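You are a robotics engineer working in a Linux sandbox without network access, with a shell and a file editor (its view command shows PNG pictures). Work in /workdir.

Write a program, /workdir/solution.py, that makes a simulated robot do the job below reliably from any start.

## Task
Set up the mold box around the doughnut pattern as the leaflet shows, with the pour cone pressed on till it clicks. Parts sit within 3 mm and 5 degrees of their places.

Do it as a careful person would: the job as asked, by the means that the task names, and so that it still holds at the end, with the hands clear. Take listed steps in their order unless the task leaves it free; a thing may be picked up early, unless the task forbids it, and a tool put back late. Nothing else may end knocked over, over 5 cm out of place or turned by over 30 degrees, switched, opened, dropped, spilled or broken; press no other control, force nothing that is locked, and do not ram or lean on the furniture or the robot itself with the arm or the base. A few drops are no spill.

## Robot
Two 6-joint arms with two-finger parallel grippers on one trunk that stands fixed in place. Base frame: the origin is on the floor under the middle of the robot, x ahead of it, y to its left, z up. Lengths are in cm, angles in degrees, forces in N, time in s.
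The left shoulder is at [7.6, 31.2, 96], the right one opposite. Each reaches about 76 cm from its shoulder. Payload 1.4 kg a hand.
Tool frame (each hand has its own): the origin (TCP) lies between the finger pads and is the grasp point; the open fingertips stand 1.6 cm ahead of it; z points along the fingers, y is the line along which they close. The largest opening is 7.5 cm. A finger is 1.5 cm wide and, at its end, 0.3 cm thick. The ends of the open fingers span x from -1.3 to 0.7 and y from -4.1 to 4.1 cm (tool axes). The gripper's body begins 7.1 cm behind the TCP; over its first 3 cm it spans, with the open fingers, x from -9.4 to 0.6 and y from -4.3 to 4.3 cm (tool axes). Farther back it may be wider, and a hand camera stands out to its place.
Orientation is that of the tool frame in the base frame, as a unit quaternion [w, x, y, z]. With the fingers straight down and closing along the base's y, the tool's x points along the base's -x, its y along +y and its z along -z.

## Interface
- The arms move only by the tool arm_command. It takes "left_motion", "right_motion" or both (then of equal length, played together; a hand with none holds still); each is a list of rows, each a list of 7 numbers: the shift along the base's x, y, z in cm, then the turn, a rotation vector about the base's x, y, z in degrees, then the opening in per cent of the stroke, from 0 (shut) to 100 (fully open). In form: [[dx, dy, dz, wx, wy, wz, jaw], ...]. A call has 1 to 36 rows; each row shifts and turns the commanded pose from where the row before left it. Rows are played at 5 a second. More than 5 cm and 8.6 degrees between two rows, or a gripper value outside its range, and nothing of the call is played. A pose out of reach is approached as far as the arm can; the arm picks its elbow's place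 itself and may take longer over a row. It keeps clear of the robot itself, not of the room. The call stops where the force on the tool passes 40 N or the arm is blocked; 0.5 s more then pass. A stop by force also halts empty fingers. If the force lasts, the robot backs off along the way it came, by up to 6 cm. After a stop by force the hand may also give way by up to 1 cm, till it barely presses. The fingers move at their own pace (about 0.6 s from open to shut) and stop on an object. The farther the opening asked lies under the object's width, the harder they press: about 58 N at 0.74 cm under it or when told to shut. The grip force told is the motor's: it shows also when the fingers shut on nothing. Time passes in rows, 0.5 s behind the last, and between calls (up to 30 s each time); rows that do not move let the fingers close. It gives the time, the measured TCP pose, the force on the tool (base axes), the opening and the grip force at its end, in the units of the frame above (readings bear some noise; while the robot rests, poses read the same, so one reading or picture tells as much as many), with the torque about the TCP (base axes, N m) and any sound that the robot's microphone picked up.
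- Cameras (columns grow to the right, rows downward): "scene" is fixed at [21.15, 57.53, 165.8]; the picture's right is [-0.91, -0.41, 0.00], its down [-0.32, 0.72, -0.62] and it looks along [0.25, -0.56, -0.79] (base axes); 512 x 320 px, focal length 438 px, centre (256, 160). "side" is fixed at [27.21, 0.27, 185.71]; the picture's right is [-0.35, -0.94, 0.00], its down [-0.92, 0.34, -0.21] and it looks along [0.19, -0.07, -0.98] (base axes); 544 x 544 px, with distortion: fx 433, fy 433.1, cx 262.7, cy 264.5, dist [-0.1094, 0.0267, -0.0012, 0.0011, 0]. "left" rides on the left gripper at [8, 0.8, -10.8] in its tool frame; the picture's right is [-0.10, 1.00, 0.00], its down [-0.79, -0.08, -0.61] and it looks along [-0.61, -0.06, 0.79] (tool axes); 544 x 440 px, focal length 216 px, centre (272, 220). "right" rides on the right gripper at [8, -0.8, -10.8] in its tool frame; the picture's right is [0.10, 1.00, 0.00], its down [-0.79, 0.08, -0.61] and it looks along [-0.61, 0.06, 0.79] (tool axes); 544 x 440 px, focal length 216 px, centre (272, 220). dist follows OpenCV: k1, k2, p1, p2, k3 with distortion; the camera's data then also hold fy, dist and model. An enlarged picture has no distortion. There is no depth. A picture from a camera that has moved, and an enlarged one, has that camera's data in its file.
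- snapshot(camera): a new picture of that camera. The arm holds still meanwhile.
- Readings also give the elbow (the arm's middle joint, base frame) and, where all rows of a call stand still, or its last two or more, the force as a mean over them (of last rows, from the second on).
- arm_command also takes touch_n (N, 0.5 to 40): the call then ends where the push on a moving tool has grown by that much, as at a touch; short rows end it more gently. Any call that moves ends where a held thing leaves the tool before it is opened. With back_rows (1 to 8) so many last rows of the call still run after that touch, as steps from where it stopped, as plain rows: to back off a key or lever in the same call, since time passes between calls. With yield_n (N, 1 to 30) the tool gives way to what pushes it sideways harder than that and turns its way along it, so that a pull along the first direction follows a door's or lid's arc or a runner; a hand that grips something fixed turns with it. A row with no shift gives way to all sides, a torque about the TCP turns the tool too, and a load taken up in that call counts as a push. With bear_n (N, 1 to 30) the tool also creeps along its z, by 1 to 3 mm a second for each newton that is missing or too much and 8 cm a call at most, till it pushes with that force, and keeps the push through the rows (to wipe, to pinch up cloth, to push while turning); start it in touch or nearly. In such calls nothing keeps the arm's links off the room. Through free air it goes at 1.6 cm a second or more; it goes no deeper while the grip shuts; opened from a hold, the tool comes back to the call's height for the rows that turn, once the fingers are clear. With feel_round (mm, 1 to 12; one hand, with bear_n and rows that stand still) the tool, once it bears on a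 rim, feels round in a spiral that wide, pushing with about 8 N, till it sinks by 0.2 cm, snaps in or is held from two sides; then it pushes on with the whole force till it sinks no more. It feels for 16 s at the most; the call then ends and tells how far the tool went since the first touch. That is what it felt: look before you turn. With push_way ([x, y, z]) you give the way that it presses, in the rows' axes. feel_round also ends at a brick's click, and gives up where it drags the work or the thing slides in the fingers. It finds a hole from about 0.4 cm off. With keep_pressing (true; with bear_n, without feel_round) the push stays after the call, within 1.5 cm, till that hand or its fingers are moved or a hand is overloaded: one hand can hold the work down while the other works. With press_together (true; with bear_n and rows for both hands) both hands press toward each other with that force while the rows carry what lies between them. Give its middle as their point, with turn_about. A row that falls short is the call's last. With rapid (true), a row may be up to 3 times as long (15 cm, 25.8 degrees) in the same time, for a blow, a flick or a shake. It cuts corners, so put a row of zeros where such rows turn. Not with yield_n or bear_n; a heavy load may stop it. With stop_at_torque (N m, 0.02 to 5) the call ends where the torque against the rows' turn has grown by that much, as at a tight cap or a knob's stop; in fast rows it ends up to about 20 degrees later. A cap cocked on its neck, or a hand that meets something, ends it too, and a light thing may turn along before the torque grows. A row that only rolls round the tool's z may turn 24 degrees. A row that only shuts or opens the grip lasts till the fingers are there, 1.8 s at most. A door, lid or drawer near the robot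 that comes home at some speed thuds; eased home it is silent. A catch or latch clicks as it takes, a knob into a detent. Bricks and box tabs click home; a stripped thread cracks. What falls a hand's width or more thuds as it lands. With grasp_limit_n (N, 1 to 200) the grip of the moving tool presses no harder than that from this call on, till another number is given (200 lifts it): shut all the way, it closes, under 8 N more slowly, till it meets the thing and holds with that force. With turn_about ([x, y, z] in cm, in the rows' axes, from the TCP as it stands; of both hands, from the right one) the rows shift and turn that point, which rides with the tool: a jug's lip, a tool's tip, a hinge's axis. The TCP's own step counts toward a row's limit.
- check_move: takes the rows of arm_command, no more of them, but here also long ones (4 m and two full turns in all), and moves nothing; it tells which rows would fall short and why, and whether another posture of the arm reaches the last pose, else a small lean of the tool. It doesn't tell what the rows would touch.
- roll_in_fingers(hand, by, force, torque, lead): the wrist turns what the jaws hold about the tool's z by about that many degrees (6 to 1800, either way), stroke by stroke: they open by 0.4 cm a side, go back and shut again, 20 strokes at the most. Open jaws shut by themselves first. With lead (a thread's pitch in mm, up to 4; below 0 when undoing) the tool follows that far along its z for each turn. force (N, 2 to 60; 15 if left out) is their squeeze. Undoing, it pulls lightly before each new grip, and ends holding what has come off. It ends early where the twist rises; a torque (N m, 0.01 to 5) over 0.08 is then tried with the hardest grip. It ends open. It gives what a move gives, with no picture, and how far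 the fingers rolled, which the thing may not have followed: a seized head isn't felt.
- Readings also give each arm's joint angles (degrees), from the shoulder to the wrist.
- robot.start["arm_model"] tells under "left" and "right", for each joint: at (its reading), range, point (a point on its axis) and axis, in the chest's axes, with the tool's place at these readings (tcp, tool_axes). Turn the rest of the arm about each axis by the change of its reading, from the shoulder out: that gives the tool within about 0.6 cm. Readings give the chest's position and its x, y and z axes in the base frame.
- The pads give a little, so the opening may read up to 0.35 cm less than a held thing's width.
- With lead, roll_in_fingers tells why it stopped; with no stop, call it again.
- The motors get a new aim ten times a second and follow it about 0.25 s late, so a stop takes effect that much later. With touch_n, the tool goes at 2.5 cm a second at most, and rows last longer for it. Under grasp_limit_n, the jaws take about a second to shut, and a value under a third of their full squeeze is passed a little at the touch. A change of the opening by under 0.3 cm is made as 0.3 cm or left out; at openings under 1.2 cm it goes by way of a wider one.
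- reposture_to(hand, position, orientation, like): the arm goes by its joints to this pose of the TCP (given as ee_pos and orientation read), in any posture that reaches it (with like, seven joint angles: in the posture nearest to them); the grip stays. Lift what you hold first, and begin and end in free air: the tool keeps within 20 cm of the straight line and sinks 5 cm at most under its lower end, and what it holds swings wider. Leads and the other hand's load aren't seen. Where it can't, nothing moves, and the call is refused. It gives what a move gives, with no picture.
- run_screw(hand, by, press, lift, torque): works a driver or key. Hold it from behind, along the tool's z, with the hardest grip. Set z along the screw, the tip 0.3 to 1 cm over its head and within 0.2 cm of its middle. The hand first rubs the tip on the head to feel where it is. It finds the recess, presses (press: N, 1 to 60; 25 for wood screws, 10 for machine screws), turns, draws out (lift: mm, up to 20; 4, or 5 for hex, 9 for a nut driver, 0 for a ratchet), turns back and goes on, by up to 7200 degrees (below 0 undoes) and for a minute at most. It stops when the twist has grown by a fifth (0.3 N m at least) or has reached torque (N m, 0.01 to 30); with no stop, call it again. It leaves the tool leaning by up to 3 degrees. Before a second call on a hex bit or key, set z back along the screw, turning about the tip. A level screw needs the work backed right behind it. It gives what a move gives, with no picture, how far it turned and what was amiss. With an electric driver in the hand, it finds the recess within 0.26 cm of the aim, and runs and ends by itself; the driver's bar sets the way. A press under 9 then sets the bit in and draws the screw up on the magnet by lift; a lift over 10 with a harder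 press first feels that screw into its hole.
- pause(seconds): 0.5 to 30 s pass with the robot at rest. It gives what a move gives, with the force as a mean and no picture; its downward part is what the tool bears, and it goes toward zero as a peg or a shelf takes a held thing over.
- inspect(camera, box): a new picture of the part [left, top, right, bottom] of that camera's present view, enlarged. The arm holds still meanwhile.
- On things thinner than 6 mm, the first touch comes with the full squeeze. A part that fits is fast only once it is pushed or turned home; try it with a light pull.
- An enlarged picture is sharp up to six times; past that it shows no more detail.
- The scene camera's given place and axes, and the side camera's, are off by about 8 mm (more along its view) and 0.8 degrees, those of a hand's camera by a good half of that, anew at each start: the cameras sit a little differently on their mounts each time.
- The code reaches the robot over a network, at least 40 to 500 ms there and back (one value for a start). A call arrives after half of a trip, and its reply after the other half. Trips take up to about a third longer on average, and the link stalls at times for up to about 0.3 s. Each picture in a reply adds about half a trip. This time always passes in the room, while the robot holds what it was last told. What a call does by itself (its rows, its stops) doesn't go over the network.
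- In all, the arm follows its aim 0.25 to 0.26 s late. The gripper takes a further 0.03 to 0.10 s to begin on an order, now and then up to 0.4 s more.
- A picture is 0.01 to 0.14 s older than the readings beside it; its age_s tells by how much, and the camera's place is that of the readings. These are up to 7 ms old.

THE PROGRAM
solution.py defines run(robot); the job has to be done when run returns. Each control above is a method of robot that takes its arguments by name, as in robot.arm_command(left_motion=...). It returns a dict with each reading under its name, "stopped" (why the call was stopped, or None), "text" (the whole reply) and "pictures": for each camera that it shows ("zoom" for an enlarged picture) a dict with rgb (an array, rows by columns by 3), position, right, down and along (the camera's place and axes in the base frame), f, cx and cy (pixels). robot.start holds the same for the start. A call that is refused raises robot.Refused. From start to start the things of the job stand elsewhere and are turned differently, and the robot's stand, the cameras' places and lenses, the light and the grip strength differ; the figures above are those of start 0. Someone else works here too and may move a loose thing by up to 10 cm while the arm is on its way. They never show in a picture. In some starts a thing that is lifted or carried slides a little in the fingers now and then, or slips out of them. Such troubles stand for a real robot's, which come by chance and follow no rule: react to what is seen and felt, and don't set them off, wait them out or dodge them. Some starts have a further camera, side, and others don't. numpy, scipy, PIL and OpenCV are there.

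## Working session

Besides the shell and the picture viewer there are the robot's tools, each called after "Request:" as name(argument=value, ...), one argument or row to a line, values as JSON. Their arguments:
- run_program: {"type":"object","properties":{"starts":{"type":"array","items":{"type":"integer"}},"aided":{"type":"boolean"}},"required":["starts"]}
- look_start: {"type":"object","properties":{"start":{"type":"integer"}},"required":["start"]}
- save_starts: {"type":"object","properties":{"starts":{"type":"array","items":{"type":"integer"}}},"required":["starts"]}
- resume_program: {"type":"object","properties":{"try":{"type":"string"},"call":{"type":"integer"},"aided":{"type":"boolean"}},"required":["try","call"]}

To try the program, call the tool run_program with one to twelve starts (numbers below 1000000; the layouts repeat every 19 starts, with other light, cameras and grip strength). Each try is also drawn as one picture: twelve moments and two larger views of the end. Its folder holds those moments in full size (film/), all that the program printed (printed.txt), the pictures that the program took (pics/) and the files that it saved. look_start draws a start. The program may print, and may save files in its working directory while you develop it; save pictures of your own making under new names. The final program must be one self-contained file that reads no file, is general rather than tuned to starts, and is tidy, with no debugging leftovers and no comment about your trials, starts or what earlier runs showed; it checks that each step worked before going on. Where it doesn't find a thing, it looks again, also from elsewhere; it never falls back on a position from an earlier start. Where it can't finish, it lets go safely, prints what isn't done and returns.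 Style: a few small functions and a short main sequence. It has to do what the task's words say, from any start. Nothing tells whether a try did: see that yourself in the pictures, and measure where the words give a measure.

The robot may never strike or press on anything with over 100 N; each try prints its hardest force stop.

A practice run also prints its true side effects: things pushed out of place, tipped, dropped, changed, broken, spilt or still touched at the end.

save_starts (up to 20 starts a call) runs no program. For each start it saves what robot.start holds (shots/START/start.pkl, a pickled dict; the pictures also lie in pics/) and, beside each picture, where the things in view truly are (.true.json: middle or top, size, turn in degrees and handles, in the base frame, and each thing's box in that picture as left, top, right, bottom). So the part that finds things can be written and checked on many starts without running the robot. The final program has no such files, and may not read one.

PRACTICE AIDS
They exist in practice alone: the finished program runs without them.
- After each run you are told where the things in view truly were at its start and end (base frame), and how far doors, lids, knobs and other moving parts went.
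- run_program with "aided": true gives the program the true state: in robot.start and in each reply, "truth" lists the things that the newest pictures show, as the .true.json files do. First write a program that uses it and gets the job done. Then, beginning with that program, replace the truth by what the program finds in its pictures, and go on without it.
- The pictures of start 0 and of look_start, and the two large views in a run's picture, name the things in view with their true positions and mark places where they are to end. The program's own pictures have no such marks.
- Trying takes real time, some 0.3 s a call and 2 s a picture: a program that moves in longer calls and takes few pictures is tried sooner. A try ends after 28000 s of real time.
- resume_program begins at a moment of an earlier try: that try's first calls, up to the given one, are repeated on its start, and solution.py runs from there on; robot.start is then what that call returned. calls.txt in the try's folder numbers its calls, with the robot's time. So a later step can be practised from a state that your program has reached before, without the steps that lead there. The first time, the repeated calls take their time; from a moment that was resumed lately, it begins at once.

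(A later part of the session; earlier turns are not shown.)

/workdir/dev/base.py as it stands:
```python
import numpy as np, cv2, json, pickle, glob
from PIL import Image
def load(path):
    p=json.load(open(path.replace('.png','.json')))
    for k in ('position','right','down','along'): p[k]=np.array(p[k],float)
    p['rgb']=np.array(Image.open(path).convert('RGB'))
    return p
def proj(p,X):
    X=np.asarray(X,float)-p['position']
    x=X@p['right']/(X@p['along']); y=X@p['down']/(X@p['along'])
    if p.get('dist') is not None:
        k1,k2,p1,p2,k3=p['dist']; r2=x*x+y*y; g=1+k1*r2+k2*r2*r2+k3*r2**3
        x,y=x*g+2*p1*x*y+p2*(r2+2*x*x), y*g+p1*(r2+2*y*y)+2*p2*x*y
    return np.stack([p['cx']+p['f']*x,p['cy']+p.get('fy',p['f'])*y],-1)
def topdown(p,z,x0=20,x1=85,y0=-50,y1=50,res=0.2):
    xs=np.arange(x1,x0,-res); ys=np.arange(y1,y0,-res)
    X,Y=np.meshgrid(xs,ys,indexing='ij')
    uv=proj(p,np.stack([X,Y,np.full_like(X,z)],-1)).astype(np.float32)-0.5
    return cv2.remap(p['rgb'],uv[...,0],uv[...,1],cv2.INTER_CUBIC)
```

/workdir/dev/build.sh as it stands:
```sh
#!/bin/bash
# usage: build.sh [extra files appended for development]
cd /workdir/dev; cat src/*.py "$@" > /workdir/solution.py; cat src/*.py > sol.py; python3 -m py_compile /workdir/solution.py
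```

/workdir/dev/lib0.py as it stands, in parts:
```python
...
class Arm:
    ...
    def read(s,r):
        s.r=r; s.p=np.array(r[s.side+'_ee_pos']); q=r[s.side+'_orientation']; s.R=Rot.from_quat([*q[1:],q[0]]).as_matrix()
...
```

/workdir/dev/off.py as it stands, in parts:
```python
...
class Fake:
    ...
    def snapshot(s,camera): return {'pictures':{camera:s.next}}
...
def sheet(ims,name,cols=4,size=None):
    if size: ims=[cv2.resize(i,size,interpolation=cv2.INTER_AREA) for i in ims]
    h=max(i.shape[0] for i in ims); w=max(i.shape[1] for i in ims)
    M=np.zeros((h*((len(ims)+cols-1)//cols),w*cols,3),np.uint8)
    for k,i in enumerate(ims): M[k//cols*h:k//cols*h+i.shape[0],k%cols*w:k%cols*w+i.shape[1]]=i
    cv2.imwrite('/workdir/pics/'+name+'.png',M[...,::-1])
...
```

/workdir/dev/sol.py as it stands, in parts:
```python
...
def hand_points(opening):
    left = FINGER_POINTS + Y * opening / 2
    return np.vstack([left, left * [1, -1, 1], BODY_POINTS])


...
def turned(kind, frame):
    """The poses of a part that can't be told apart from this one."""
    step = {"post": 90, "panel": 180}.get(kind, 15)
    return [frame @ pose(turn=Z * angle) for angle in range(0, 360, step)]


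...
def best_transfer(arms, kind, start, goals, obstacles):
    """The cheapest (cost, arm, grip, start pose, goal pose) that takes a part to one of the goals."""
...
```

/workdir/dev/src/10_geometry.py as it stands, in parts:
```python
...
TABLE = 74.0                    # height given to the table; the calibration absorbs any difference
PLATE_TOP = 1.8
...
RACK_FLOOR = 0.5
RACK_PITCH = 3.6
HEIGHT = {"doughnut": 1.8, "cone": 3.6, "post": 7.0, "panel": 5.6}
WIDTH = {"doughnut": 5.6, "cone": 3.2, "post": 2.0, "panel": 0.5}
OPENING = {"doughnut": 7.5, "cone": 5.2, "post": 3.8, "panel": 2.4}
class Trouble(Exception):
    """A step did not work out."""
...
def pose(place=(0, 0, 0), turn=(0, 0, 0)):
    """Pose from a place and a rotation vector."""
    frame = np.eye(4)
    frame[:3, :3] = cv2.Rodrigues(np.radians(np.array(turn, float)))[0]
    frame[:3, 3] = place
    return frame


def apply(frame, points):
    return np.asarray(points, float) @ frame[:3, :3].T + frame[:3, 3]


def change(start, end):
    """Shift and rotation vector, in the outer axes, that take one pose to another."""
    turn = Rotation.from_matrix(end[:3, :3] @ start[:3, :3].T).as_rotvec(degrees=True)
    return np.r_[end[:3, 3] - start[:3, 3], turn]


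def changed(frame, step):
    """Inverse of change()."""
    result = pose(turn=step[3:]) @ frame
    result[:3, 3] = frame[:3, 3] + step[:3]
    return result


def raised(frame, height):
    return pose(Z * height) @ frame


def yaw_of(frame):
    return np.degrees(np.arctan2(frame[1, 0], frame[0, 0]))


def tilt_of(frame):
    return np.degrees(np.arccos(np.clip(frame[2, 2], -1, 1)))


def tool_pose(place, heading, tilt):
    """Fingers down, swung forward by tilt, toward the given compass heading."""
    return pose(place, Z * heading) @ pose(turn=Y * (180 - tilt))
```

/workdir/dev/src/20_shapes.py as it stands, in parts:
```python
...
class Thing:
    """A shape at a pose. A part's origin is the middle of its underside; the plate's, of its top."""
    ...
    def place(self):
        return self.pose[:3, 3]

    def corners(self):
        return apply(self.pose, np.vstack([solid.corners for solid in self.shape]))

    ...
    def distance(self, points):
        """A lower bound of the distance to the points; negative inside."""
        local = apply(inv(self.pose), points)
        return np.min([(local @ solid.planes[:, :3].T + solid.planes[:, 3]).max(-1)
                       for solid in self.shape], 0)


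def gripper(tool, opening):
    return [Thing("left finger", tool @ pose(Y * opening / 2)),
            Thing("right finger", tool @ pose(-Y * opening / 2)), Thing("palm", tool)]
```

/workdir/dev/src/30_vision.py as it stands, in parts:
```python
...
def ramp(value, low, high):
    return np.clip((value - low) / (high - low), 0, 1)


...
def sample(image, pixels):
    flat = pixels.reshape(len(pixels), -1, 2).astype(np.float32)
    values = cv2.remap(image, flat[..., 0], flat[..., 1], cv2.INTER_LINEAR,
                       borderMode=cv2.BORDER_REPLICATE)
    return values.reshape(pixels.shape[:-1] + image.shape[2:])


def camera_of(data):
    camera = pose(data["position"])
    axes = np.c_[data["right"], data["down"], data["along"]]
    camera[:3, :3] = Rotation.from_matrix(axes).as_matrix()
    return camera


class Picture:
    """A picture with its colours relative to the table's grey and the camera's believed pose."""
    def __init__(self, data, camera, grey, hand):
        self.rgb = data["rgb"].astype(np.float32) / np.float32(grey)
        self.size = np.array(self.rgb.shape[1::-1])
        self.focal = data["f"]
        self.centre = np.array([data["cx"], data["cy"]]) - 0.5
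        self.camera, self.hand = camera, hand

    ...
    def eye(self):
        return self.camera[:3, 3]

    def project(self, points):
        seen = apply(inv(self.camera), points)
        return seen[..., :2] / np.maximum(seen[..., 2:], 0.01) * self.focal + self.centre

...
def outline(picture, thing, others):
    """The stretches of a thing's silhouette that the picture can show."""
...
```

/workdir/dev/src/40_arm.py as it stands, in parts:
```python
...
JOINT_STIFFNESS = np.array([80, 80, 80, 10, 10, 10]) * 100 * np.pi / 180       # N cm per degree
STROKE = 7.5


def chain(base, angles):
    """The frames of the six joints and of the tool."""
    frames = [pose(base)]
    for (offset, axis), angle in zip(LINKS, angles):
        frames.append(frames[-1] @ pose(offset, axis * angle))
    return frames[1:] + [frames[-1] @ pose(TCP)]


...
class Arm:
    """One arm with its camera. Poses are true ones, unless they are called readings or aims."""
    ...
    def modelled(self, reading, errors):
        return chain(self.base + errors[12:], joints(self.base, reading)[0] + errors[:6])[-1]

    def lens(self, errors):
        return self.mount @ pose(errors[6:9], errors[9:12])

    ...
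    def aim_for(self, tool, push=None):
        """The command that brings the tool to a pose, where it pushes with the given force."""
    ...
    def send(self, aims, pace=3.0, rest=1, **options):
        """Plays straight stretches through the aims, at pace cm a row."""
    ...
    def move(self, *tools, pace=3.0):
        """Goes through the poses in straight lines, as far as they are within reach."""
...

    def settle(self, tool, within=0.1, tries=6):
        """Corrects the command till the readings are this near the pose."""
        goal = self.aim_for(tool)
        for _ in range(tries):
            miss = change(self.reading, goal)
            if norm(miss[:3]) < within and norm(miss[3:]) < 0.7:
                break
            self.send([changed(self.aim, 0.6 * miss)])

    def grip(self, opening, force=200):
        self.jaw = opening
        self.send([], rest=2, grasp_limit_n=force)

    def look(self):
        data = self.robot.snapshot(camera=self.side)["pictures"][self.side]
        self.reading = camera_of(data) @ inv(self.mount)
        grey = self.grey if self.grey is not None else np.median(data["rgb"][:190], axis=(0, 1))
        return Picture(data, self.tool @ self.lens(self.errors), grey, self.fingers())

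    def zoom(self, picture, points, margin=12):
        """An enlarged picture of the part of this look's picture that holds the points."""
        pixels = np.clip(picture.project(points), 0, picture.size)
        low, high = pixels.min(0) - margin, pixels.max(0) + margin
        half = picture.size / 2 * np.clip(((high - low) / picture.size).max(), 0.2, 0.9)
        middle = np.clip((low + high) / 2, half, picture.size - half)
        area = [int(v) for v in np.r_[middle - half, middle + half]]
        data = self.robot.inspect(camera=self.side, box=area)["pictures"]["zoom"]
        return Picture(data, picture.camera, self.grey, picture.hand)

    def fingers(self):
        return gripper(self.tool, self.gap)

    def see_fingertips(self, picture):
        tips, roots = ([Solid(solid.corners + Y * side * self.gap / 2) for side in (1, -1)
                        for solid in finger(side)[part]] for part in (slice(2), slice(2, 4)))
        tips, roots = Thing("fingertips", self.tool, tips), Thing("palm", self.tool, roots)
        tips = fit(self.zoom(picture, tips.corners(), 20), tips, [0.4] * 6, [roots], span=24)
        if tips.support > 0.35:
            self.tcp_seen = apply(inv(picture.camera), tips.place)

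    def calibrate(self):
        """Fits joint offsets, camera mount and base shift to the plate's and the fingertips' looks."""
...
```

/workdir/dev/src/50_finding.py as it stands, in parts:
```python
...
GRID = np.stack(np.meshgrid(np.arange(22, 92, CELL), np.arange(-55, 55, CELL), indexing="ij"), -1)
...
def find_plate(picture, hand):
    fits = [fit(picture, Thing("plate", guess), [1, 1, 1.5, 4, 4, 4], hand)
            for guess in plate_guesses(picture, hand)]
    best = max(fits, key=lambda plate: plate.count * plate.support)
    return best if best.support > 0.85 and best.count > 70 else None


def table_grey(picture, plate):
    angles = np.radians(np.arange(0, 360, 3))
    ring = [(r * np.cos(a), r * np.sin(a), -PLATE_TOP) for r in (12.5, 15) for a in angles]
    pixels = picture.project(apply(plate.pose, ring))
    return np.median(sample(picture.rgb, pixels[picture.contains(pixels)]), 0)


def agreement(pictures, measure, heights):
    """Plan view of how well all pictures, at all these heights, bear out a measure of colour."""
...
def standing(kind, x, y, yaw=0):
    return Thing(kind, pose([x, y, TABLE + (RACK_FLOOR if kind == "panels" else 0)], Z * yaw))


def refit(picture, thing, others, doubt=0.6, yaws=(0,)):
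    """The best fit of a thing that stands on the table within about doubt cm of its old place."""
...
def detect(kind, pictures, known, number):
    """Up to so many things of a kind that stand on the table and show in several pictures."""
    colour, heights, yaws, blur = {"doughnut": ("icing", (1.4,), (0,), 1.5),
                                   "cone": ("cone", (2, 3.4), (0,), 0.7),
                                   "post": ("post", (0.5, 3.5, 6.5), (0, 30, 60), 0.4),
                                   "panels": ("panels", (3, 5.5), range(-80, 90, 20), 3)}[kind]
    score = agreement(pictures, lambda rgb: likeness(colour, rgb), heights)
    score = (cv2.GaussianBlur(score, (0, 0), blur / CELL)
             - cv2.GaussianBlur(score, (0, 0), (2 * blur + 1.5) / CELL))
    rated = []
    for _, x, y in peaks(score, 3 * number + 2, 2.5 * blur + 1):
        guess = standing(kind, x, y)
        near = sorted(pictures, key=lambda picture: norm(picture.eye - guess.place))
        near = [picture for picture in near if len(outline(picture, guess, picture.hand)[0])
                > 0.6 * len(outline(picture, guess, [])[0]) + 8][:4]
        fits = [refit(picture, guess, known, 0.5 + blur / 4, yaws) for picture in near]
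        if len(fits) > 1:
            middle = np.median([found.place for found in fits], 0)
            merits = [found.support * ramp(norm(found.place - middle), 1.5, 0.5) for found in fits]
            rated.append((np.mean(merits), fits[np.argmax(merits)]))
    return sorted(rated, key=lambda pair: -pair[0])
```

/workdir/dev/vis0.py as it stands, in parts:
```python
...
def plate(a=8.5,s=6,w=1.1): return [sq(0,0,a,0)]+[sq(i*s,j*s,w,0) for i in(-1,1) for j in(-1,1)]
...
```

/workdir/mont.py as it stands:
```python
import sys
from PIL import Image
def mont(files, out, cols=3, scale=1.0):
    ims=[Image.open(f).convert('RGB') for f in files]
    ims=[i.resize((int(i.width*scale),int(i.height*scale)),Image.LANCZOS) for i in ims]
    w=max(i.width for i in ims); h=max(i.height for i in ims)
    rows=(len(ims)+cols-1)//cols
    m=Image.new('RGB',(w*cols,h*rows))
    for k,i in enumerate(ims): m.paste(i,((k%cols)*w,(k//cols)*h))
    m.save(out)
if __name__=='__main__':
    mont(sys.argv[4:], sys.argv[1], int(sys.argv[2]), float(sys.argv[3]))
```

```bash
cd /workdir/dev; python3 - <<'E'
s=open('src/50_finding.py').read()
s=s.replace('''    return sorted(rated, key=lambda pair: -pair[0])
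''','''    things = []
    for merit, found in sorted(rated, key=lambda pair: -pair[0]):
        if merit > (0.45 if kind == "panels" else 0.6) and \\
                all(norm(found.place - other.place) > 2.6 for other in things):
            things.append(standing(kind, *found.place[:2], yaw_of(found.pose)))
    return things[:number]


def detect_clutter(pictures, known):
    """Low coloured things other than the known ones, as columns."""
    score = agreement(pictures, lambda rgb: ramp(np.ptp(rgb, axis=-1) / rgb.max(-1).clip(0.5),
                                                 0.15, 0.3), (1, 2.8))
    places = GRID[::5, ::5][score[::5, ::5] > 0.85]
    for thing in known:
        places = places[thing.distance(np.c_[places, np.full(len(places), TABLE + 1)]) > 1.2]
    return [standing("clutter", x, y) for x, y in places
            if any(norm(thing.place[:2] - (x, y)) < 16 for thing in known)]
''')
open('src/50_finding.py','w').write(s)
s=open('src/40_arm.py').read()
s=s.replace('''    def settle(self''','''    def travel(self, tool, load=()):
        """Goes up, across by the joints and down, so that hand and load pass over everything."""
        points = np.vstack([hand_points(self.jaw)] + [thing.corners() for thing in load])

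        def lifted(frame):
            return raised(frame, max(0, TABLE + HEADROOM - apply(frame, points)[:, 2].min()))

        first, last = (self.angles(lifted(end))[0] for end in (self.tool, tool))
        count = int(np.abs(last - first).max() / 12) + 2
        way = [lifted(self.trim @ chain(self.base + self.errors[12:], angles + self.errors[:6])[-1])
               for angles in np.linspace(first, last, count)]
        if not self.move(*way, tool):
            raise Trouble("the %s arm was stopped on its way" % self.side)

    def settle(self''')
s=s.replace("STROKE = 7.5\n","STROKE = 7.5\nHEADROOM = 9.5                                   # over the table, for crossing it\n")
open('src/40_arm.py','w').write(s)
E
cat > src/70_bench.py <<'E'
# ---------------------------------------------------------------- the bench

VIEWS = [([40, 8, 99], -5, 18), ([44, 6, 97], -25, 28), ([46, 16, 97], -70, 25),
         ([43, 24, 101], 0, 30), ([40, 36, 102], -20, 12), ([35, 24, 101], 0, 3)]
PARKING = ([27, 42, 102], 0, 5)


def mirrored(arm, view):
    """A view, given for the left arm, as a tool pose of either arm."""
    (x, y, z), heading, tilt = view
    side = np.sign(arm.base[1])
    return tool_pose([x, y * side, z], heading * side, tilt)


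class Bench:
    """What is known of the things on the table. The plate, as first seen, fixes the frame."""

    def __init__(self, robot):
        self.arms = [Arm(robot, side) for side in ("left", "right")]
        self.plate = None
        self.loose = []                      # parts that wait on the table or in the rack
        self.mounted = []                    # parts on the plate, with poses in its frame
        self.fixtures = []                   # the rack and other things to keep clear of

    def things(self, but=None):
        on_plate = [Thing("pin", np.eye(4))] + self.mounted
        return [Thing(thing.kind, self.plate.pose @ thing.pose) for thing in on_plate] \
            + [thing for thing in self.loose + self.fixtures if thing is not but]

    def obstacles(self, but=None):
        return self.things(but) + [Thing("slab", self.plate.pose)]

    def screens(self, but=None):
        """The things that may hide others in a picture."""
        return [thing for thing in self.things(but) if thing.kind != "clutter"]

    def park(self, arm):
        if norm(change(arm.tool, mirrored(arm, PARKING))[:3]) > 5:
            arm.travel(mirrored(arm, PARKING))

    def call(self, arm):
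        """Makes room for this arm."""
        for other in self.arms:
            if other is not arm:
                self.park(other)

    def sight(self, arm, picture):
        """Uses a picture from afar to calibrate the arm against the plate."""
        if arm.sightings:
            seen = fit(picture, self.plate, [0.5] * 3 + [1.5] * 3, picture.hand + self.screens(),
                       pivot=picture.camera)
            seen = seen if seen.support > 0.85 and seen.count > 70 else None
        else:
            seen = find_plate(picture, picture.hand)
            if seen:
                arm.grey = table_grey(picture, seen)
                arm.see_fingertips(picture)
        if seen:
            self.plate = self.plate or Thing("plate", pose([*seen.place[:2], TABLE + PLATE_TOP],
                                                           Z * yaw_of(seen.pose)))
            arm.sightings.append((arm.reading, self.plate.pose @ inv(seen.pose) @ picture.camera))
            arm.calibrate()

    def survey(self):
        """Looks the table over with both hands and finds the parts that are still to be set."""
        pictures = []
        for arm in self.arms:
            self.call(arm)
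            arm.trim, arm.jaw, looks = np.eye(4), STROKE, []
            for view in VIEWS:
                arm.travel(mirrored(arm, view))
                picture = arm.look()
                looks.append((picture.data, arm.reading))
                self.sight(arm, picture)
            if len(arm.sightings) < 3:
                raise Trouble("the base plate was not found")
            pictures += [arm.picture(*look) for look in looks]
        self.loose, self.fixtures = [], []
        for kind, number in (("doughnut", 1), ("cone", 1), ("post", 4)):
            self.loose += detect(kind, pictures, self.screens(), number)
        for row in detect("panels", pictures, self.screens(), 1):
            self.fixtures.append(Thing("rack", raised(row.pose, -RACK_FLOOR)))
            self.loose += [Thing("panel", row.pose @ pose(Y * RACK_PITCH * k))
                           for k in (-1.5, -0.5, 0.5, 1.5)]
        self.fixtures += detect_clutter(pictures, self.obstacles())

    def align(self, arm, picture, load=()):
        """Uses a picture from near the plate to trim the arm's idea of where its hand is."""
        seen = fit(picture, self.plate, [0.3] * 3 + [0.7] * 3,
                   picture.hand + self.screens() + list(load), span=14, pivot=arm.tool)
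        if seen.support < 0.8 or seen.count < 40:
            return False
        shift = self.plate.pose @ inv(seen.pose)
        arm.trim, picture.camera = shift @ arm.trim, shift @ picture.camera
        picture.hand = arm.fingers()
        return True


E
python3 - <<'E'
s=open('/workdir/dev/src/40_arm.py').read()
old=s[s.index("    def look(self):"):s.index("    def zoom(self")]
new='''    def look(self):
        data = self.robot.snapshot(camera=self.side)["pictures"][self.side]
        self.reading = camera_of(data) @ inv(self.mount)
        return self.picture(data, self.reading)

    def picture(self, data, reading):
        tool = self.trim @ self.modelled(reading, self.errors)
        grey = self.grey if self.grey is not None else np.median(data["rgb"][:190], axis=(0, 1))
        return Picture(data, tool @ self.lens(self.errors), grey, gripper(tool, self.gap))

'''
s=s.replace(old,new); open('/workdir/dev/src/40_arm.py','w').write(s)
s=open('/workdir/dev/src/30_vision.py').read()
s=s.replace("self.camera, self.hand = camera, hand","self.data, self.camera, self.hand = data, camera, hand"); open('/workdir/dev/src/30_vision.py','w').write(s)
s=open('/workdir/dev/src/50_finding.py').read()
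s=s.replace("np.median(sample(picture.rgb, pixels","np.median(sample(picture.data[\"rgb\"], pixels"); open('/workdir/dev/src/50_finding.py','w').write(s)
E
cat > src/80_handling.py <<'E'
# ---------------------------------------------------------------- taking parts

SQUEEZE = {"doughnut": 5, "cone": 40, "post": 25, "panel": 25}


def examine(bench, arm, part):
    """Measures a waiting part from where the hand is now; False if it isn't at its old place."""
    picture = arm.look()
    zoom = arm.zoom(picture, part.corners(), 30)
    others = bench.screens(part)
    seen = refit(zoom, part, others, 0.4, (0, -20, 20) if part.kind == "post" else (0,))
    if seen.support < 0.6:
        return False
    part.pose = pose([*seen.place[:2], part.place[2]], Z * yaw_of(seen.pose))
    arm.trim = raised(arm.trim, part.place[2] - seen.place[2])
    return True


def take(bench, arm, part, grip):
    """Picks a part up; gives it back with its pose in the tool's frame."""
    kind = part.kind
    rise = HEIGHT[kind] - apply(grip, 1.6 * Z)[2] + 2.5
    arm.trim, arm.jaw = np.eye(4), OPENING[kind]
    bench.call(arm)
    arm.travel(raised(part.pose @ grip, rise))
    if not examine(bench, arm, part):
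        raise Trouble("the %s is not where it was" % kind)
    arm.move(raised(part.pose @ grip, rise - 1), pace=1.5)
    arm.move(part.pose @ grip, pace=1.0)
    arm.settle(part.pose @ grip, 0.15, 3)
    held = Thing(kind, inv(arm.tool) @ part.pose)
    held.pose[1, 3] = 0
    arm.grip(0, SQUEEZE[kind])
    if abs(arm.gap - WIDTH[kind] + 0.15) > 0.35:
        raise Trouble("the grasp missed the %s" % kind)
    bench.loose.remove(part)
    arm.move(raised(arm.tool, 2.5), pace=0.8)
    return held


def see_held(bench, arm, picture, held):
    """Measures how a part lies in the fingers."""
    guess = Thing(held.kind, arm.tool @ held.pose)
    seen = fit(arm.zoom(picture, guess.corners(), 20), guess, [0.2, 0.06, 0.2, 0.5, 2.5, 0.5],
               picture.hand, span=20, pivot=arm.tool)
    if seen.support < 0.5:
        return False
    held.pose = inv(arm.tool) @ seen.pose
    return True


E
cat > debug.py <<'E'
import pickle, time, os
np.set_printoptions(precision=2,suppress=True,linewidth=200)
_fit=fit; DBG={'n':0,'on':True}
def overlay(pic,things,others=()):
    im=np.clip(pic.rgb*130,0,255).astype(np.uint8)
    for k,t in enumerate(things):
        P,N=outline(pic,t,others)
        for u in pic.project(P): cv2.circle(im,tuple(int(v) for v in np.round(u*16)),10,((255,0,0),(0,255,0))[k%2],-1,cv2.LINE_AA,4)
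    return im
def fit(picture,thing,spread,others=(),span=12,pivot=None):
    r=_fit(picture,thing,spread,others,span,pivot)
    if DBG['on']:
        DBG['n']+=1; os.makedirs('fits',exist_ok=True); name='fits/%03d_%s'%(DBG['n'],thing.kind)
        im=overlay(picture,[r],others); cv2.putText(im,'%d %s %.2f %d'%(DBG['n'],thing.kind,r.support,r.count),(4,18),0,0.6,(255,255,0),2)
        cv2.imwrite(name+'.jpg',im[...,::-1],[1,92])
        P=thing.pose if pivot is None else pivot
        print('  fit',DBG['n'],thing.kind,'%.2f'%r.support,int(r.count),change(np.eye(4),inv(P)@r.pose@inv(thing.pose)@P))
    return r
def quiet(f):
    def g(*a,**k):
        was=DBG['on']; DBG['on']=False
        try: return f(*a,**k)
        finally: DBG['on']=was
    return g
Bench.survey=quiet(Bench.survey)
def showplan(p):
    c,a,g,s,e=p
    return 'NONE' if a is None else f"{a.side} cost {c:.1f} tilt {180-tilt_of(g):.0f} along {g[0,3]:.1f} heading {yaw_of(s):.0f}>{yaw_of(e):.0f}"
def tail(arm): 
    t=arm.reply['text']; i=t.find('clock'); return t[:i][:300].replace('\n',' ')
E
cat > m1.py <<'E'
def dither(arm,tool,amp=0.5,n=14):
    a=arm.angles(tool)[0]; w=np.array([.5,.5,.7,1,1,1.5])*amp
    arm.send([chain(arm.base,a+w*(-1)**k*(1-k/n))[-1] for k in range(n+1)],pace=9)
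def run(robot):
    b=Bench(robot); b.survey()
    print([(t.kind,t.place[:2].round(1).tolist()) for t in b.loose],len(b.fixtures),b.plate.place)
    arm=b.arms[1]; T=tool_pose(b.plate.place+[0,-6,14],20,30); arm.travel(T); rng=np.random.default_rng(0)
    for amp in (0,.4,.8,1.5):
        E=[]
        for k in range(6):
            G=changed(T,rng.normal(size=6)*[1,1,1,2,2,2]); arm.move(G)
            if amp: dither(arm,G,amp)
            E.append(change(G,arm.tool))
        print('dither',amp,'mean',np.mean(E,0),'sd',np.std(E,0))
    for kind,z in (('doughnut',0),('cone',2)):
        part=[t for t in b.loose if t.kind==kind][0]
        plan=best_transfer(b.arms,kind,part.pose,turned(kind,raised(b.plate.pose,z)),b.obstacles(part)); print(kind,showplan(plan))
        _,arm,grip,part.pose,goal=plan
        held=take(b,arm,part,grip); print('gap',arm.gap,tail(arm))
        arm.travel(raised(goal,4-z)@inv(held.pose),[held])
        p=arm.look(); b.align(arm,p,[Thing(kind,arm.tool@held.pose)]); see_held(b,arm,p,held)
        T=raised(goal,3.5-z)@inv(held.pose); arm.move(T); arm.settle(T); print(change(T,arm.tool))
        p=arm.look(); b.align(arm,p,[Thing(kind,arm.tool@held.pose)]); see_held(b,arm,p,held); print(change(goal,arm.tool@held.pose))
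        T=raised(goal,0.1)@inv(held.pose); arm.move(T,pace=.5); print(change(goal,arm.tool@held.pose),arm.force,tail(arm))
        if kind=='cone':
            for F in (5,10,15,20,25,30):
                arm.send([arm.aim_for(goal@inv(held.pose),-Z*F)],pace=.5); print(F,change(goal,arm.tool@held.pose),arm.force,tail(arm))
        p=arm.look(); b.align(arm,p,[Thing(kind,arm.tool@held.pose)]); see_held(b,arm,p,held); print(change(goal,arm.tool@held.pose))
        arm.send([arm.reading]); arm.grip(OPENING[kind]); arm.move(raised(arm.tool,6)); b.mounted.append(Thing(kind,inv(b.plate.pose)@goal))
        arm.look()
E
./build.sh debug.py m1.py
```

```text
(no output)
```

Request:
run_program(
  starts=[1],
)

```text
start 1: the program crashed; ended at 192 s after 97 calls; force stops 0; side effects: none; picture: runs/008_start1/film.png
truly, at the start (base frame, cm): doughnut pattern middle [40.6, -13.9, 74.9], turned 172.0 degrees; corner post middle [55.5, -11.6, 77.5], turned 19.0 degrees; corner post middle [46.8, 13.9, 77.5], turned -45.0 degrees; corner post middle [48.4, -33.2, 77.5], turned 8.0 degrees; corner post middle [33.9, -27.9, 77.5], turned -176.0 degrees; mold panel middle [56.1, 24.6, 77.3], turned 6.0 degrees; mold panel middle [56.5, 21.0, 77.3], turned 6.0 degrees; mold panel middle [56.9, 17.5, 77.3], turned 6.0 degrees; mold panel middle [57.3, 13.9, 77.3], turned 6.0 degrees; pour cone middle [38.5, -32.7, 75.8], turned -54.0 degrees; display sign middle [44.8, 56.2, 83.5], turned 180.0 degrees; mold base middle [47.8, 0.5, 76.5], turned -90.0 degrees; sign rest middle [44.8, 56.5, 75.0], turned -90.0 degrees; tube lid middle [35.8, 66.0, 74.7], turned 180.0 degrees; tube lid middle [44.6, 66.0, 74.7], turned 180.0 degrees; letter a block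 middle [36.8, -41.0, 75.6], turned -90.0 degrees
truly, at the end (base frame, cm): doughnut pattern middle [47.9, 0.6, 77.1], turned 172.0 degrees; corner post middle [55.5, -11.6, 77.5], turned 19.0 degrees; corner post middle [46.8, 13.9, 77.5], turned -45.0 degrees; corner post middle [48.4, -33.2, 77.5], turned 8.0 degrees; corner post middle [33.9, -27.9, 77.5], turned -176.0 degrees; mold panel middle [56.1, 24.6, 77.3], turned 6.0 degrees; mold panel middle [56.5, 21.0, 77.3], turned 6.0 degrees; mold panel middle [56.9, 17.5, 77.3], turned 6.0 degrees; mold panel middle [57.3, 13.9, 77.3], turned 6.0 degrees; pour cone middle [43.0, -27.3, 75.8], turned -57.0 degrees; letter a block middle [36.8, -41.0, 75.6], turned -90.0 degrees; letter m block middle [45.3, -41.0, 75.6], turned -90.0 degrees; letter c block middle [36.8, -48.5, 75.6], turned -90.0 degrees; letter t block middle [45.3, -48.5, 75.6], turned -90.0 degrees; brass thumb nut middle [53.8, -46.0, 74.7], turned 180.0 degrees; display sign middle [44.8, 56.2, 83.5], turned 180.0 degrees
[('doughnut', [42.0, -13.7]), ('cone', [40.5, -32.4]), ('post', [56.4, -9.8]), ('post', [35.6, -27.9]), ('post', [50.9, -32.1]), ('post', [46.2, 14.8]), ('panel', [56.8, 15.4]), ('panel', [56.2, 19.0]), ('panel', [55.5, 22.5]), ('panel', [54.9, 26.1])] 20 [48.17  1.58 75.8 ]
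dither 0 mean [-0.09 -0.02 -0.04  0.18  0.04  0.06] sd [0.05 0.08 0.13 0.44 0.29 0.27]
dither 0.4 mean [-0.   -0.04  0.04  0.1   0.03  0.01] sd [0.05 0.05 0.04 0.14 0.13 0.1 ]
dither 0.8 mean [-0.05 -0.06  0.01  0.11  0.08 -0.01] sd [0.05 0.01 0.04 0.1  0.13 0.06]
dither 1.5 mean [-0.03 -0.04  0.06  0.13  0.04  0.08] sd [0.05 0.05 0.09 0.13 0.1  0.06]
doughnut right cost 2.0 tilt 15 along -0.3 heading 30>33
  fit 1 doughnut 0.97 256 [-0.67  0.57  0.38  0.09 -0.33  0.51]
gap 5.51 
  fit 2 plate 0.99 309 [-0.01  0.18  0.14 -0.23 -0.28  0.2 ]
  fit 3 doughnut 0.88 249 [ 0.18 -0.01  0.28 -0.6  -1.43  0.21]
[-0.   -0.01  0.06  0.31 -0.09  0.22]
  fit 4 plate 1.00 321 [ 0.02  0.11 -0.02 -0.09 -0.07 -0.11]
  fit 5 doughnut 0.88 245 [ 0.   -0.    0.    0.05 -0.31  0.08]
[ 0.04 -0.05  3.55  0.28 -0.38  0.04]
[-0.19 -0.16  0.39 -0.09  0.22  0.09] [-2.  -2.4  1.7] 
  fit 6 plate 0.93 378 [ 0.04  0.01  0.01 -0.01  0.03  0.03]
  fit 7 doughnut 0.57 160 [ 0.04 -0.   -0.05  0.09 -0.63 -0.03]
[-0.22 -0.12  0.46  0.17 -0.44  0.19]
cone right cost 0.1 tilt 20 along -0.2 heading -0>33
  fit 8 cone 0.00 0 [ 0.  0.  0.  0.  0. -0.]
Traceback (most recent call last):
  File "solution.py", line 950, in run
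    held=take(b,arm,part,grip); print('gap',arm.gap,tail(arm))
  File "solution.py", line 877, in take
    raise Trouble("the %s is not where it was" % kind)
<run_path>.Trouble: the cone is not where it was
```

```bash
cd /workdir; wc -l solution.py; python3 mont.py pics/a.png 4 0.8 runs/008_start1/fits/*.jpg
```

```text
961 solution.py
```

View /workdir/pics/a.png

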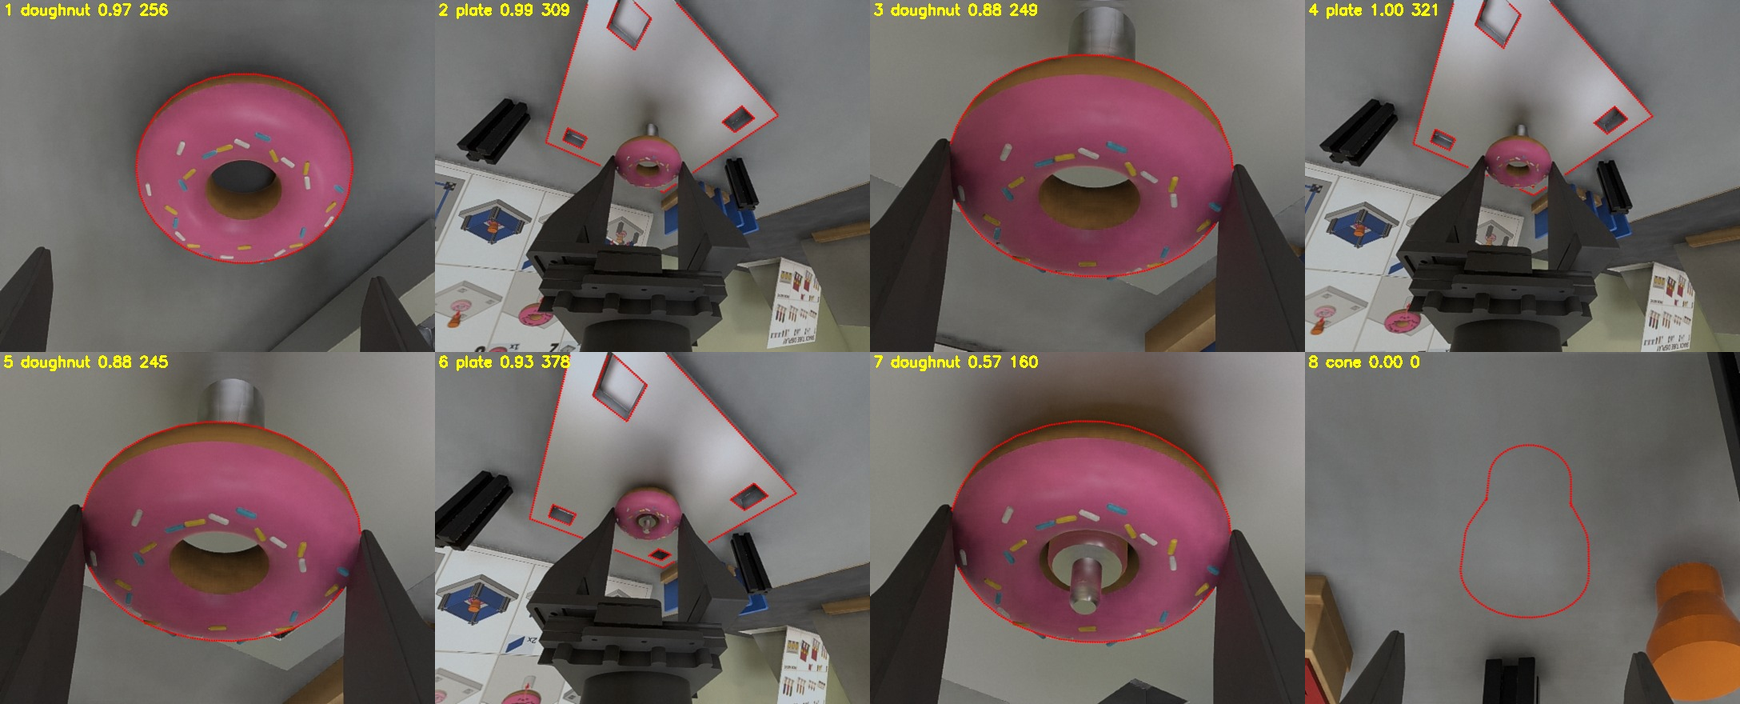

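```bash
cd /workdir; ls runs/008_start1/pics | tail -8; ls runs/008_start1/film; ls runs/004_start0/pics; grep -h -o '"name": "mold base"[^}]*' shots/1/pics/*.true.json | head -2; tail -12 runs/008_start1/calls.txt | cut -c1-200
```

```text
112_zoom.json
112_zoom.png
116_right.json
116_right.png
118_right.json
118_right.png
119_zoom.json
119_zoom.png
00_0s.png
01_16s.png
02_29s.png
03_40s.png
04_67s.png
05_78s.png
06_98s.png
07_113s.png
08_132s.png
09_152s.png
10_172s.png
11_192s.png
000_left.json
000_left.png
000_right.json
000_right.png
000_scene.json
000_scene.png
000_side.json
000_side.png
004_left.json
004_left.png
006_left.json
006_left.png
008_left.json
008_left.png
011_left.json
011_left.png
013_left.json
013_left.png
016_left.json
016_left.png
018_left.json
018_left.png
021_left.json
021_left.png
023_left.json
023_left.png
025_left.json
025_left.png
028_left.json
028_left.png
030_left.json
030_left.png
031_zoom.json
031_zoom.png
033_left.json
033_left.png
034_zoom.json
034_zoom.png
037_left.json
037_left.png
038_zoom.json
038_zoom.png
039_zoom.json
039_zoom.png
042_left.json
042_left.png
043_zoom.json
043_zoom.png
047_left.json
047_left.png
054_right.json
054_right.png
056_right.json
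056_right.png
058_right.json
058_right.png
061_right.json
061_right.png
063_right.json
063_right.png
065_right.json
065_right.png
068_right.json
068_right.png
071_right.json
071_right.png
073_right.json
073_right.png
076_right.json
076_right.png
078_right.json
078_right.png
080_right.json
080_right.png
083_right.json
083_right.png
084_zoom.json
084_zoom.png
087_zoom.json
087_zoom.png
090_zoom.json
090_zoom.png
"name": "mold base", "centre": [47.8, 0.5, 76.5], "size": [17.0, 17.0, 5.0], "yaw": -90.0, "tilt": 0, "foot_top_z": [74.0, 78.9], "box": [5, 225, 136, 291]
"name": "mold base", "centre": [47.8, 0.5, 76.5], "size": [17.0, 17.0, 5.0], "yaw": -90.0, "tilt": 0, "foot_top_z": [74.0, 78.9], "box": [290, 184, 403, 264]
86 180.3 s snapshot
87 180.5 s inspect
88 182.9 s arm_command
89 183.0 s snapshot
90 183.2 s inspect
91 184.4 s arm_command
92 185.6 s arm_command
93 187.0 s arm_command
94 187.2 s snapshot
95 191.7 s arm_command
96 191.8 s snapshot
97 192.0 s inspect
```

View /workdir/runs/008_start1/film.png

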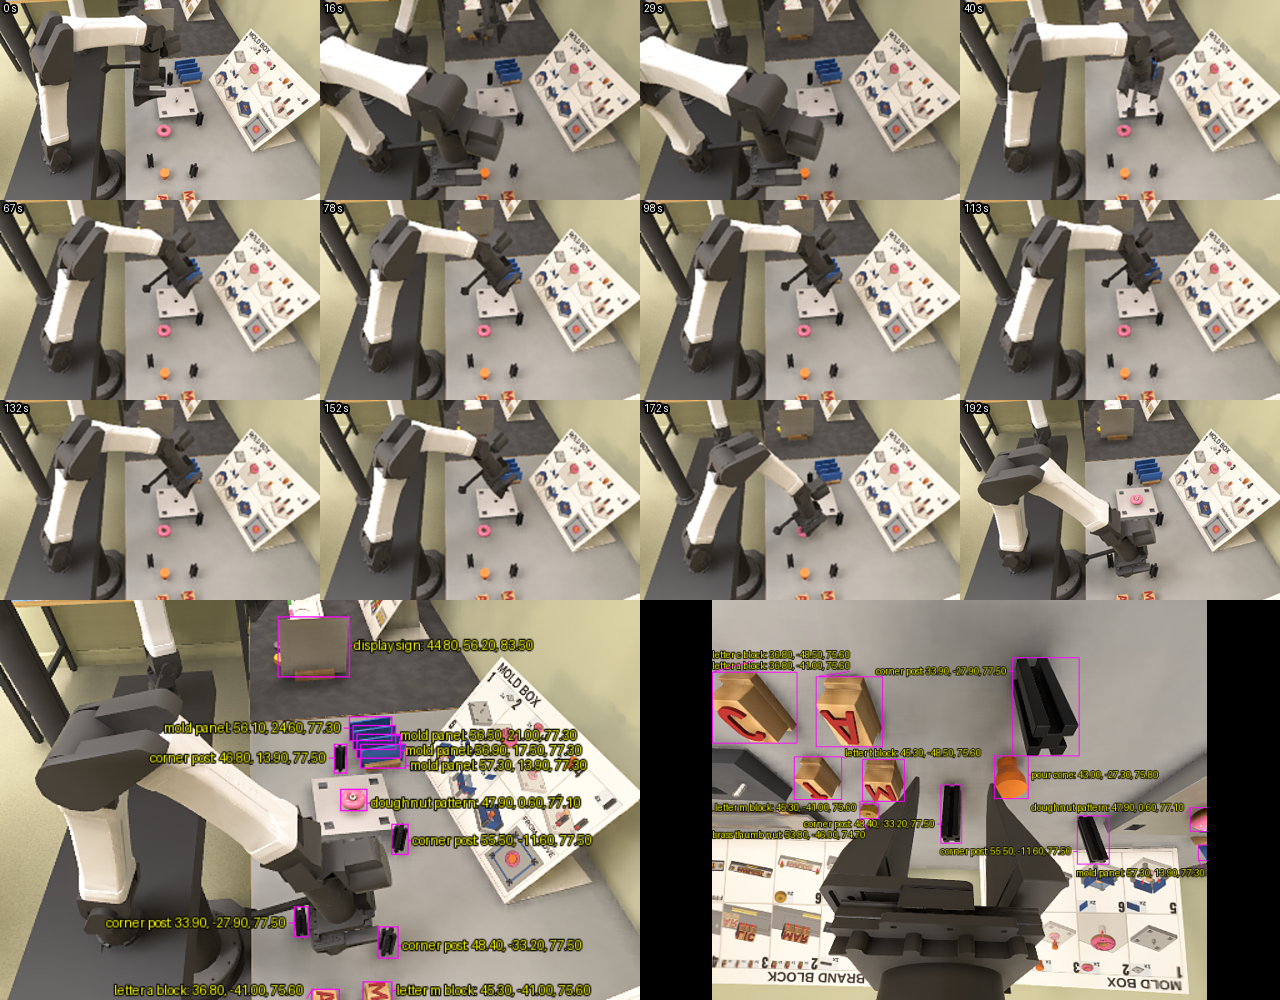

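```bash
cd /workdir; python3 mont.py pics/a.png 3 1.0 runs/004_start0/pics/{031,034,038,039}_zoom.png runs/008_start1/pics/{108,112}_zoom.png; ls pics | head -80
```

```text
a.png
b.png
sv10.png
sv2.png
```

View /workdir/pics/a.png

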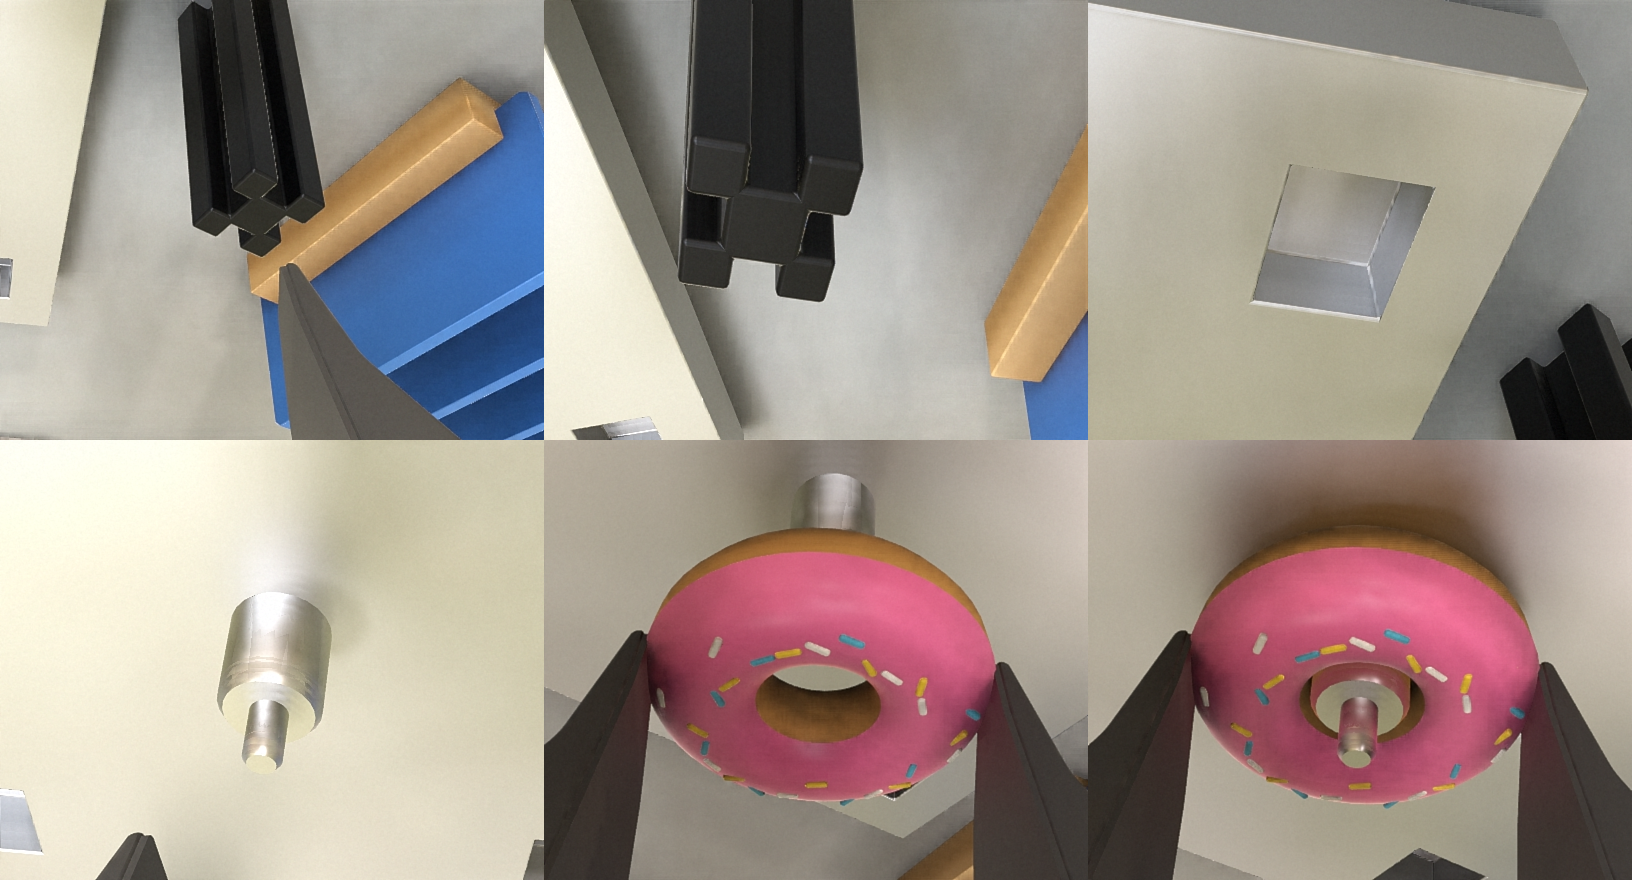

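```bash
cd /workdir/dev; cat > t12.py <<'E'
from off import *
from base import load
for f0,fz in (('037_left','038_zoom'),('037_left','039_zoom')):
    d=load(f'/workdir/runs/004_start0/pics/{f0}.png'); g=np.median(d['rgb'][:190],axis=(0,1))
    p=Picture(d,camera_of(d),g,[]); pl=find_plate(p,[]) 
    if pl is None:
        F=[fit(p,Thing('plate',pose([52.8,5.5,75.8])),[1,1,1,3,3,3],[],span=s,pivot=p.camera) for s in (24,48)]; pl=max(F,key=lambda f:f.support)
    print(pl.place,pl.support)
    dz=load(f'/workdir/runs/004_start0/pics/{fz}.png'); z=Picture(dz,p.camera,g,[])
    pl2=fit(z,pl,[.03,.03,.03,.1,.1,.1],[],span=5)
    im=dz['rgb'].copy()
    def line(a,b,c):
        u=z.project(apply(pl2.pose,[a,b]))*16; cv2.line(im,tuple(u[0].astype(int).tolist()),tuple(u[1].astype(int).tolist()),c,1,cv2.LINE_AA,4)
    if fz=='038_zoom':
        for h,c in ((0,(0,255,0)),(1.8,(255,0,0)),(2.2,(0,0,255))): line([-8.5,-8.5,-h],[-8.5,8.5,-h],c); line([-8.5,8.5,-h],[8.5,8.5,-h],c)
        for h,c in ((0,(0,255,0)),(1.0,(255,255,0)),(1.4,(255,0,0)),(1.8,(0,0,255))): line([-4.965,4.965,-h],[-4.965,7.035,-h],c);line([-4.965,7.035,-h],[-7.035,7.035,-h],c)
        A=im
    else:
        a=np.linspace(0,2*np.pi,40)
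        for r,h,c in ((.75,0,(0,255,0)),(.75,2,(255,0,0)),(.3,2,(255,0,0)),(.25,3.15,(0,0,255))):
            for k in range(39): line([r*np.cos(a[k]),r*np.sin(a[k]),h],[r*np.cos(a[k+1]),r*np.sin(a[k+1]),h],c)
        sheet([A,im],'a',2,(816,660))
E
python3 t12.py
```

```text
[53.38  5.48 75.63] 0.9841559
[53.38  5.48 75.63] 0.9841559
```

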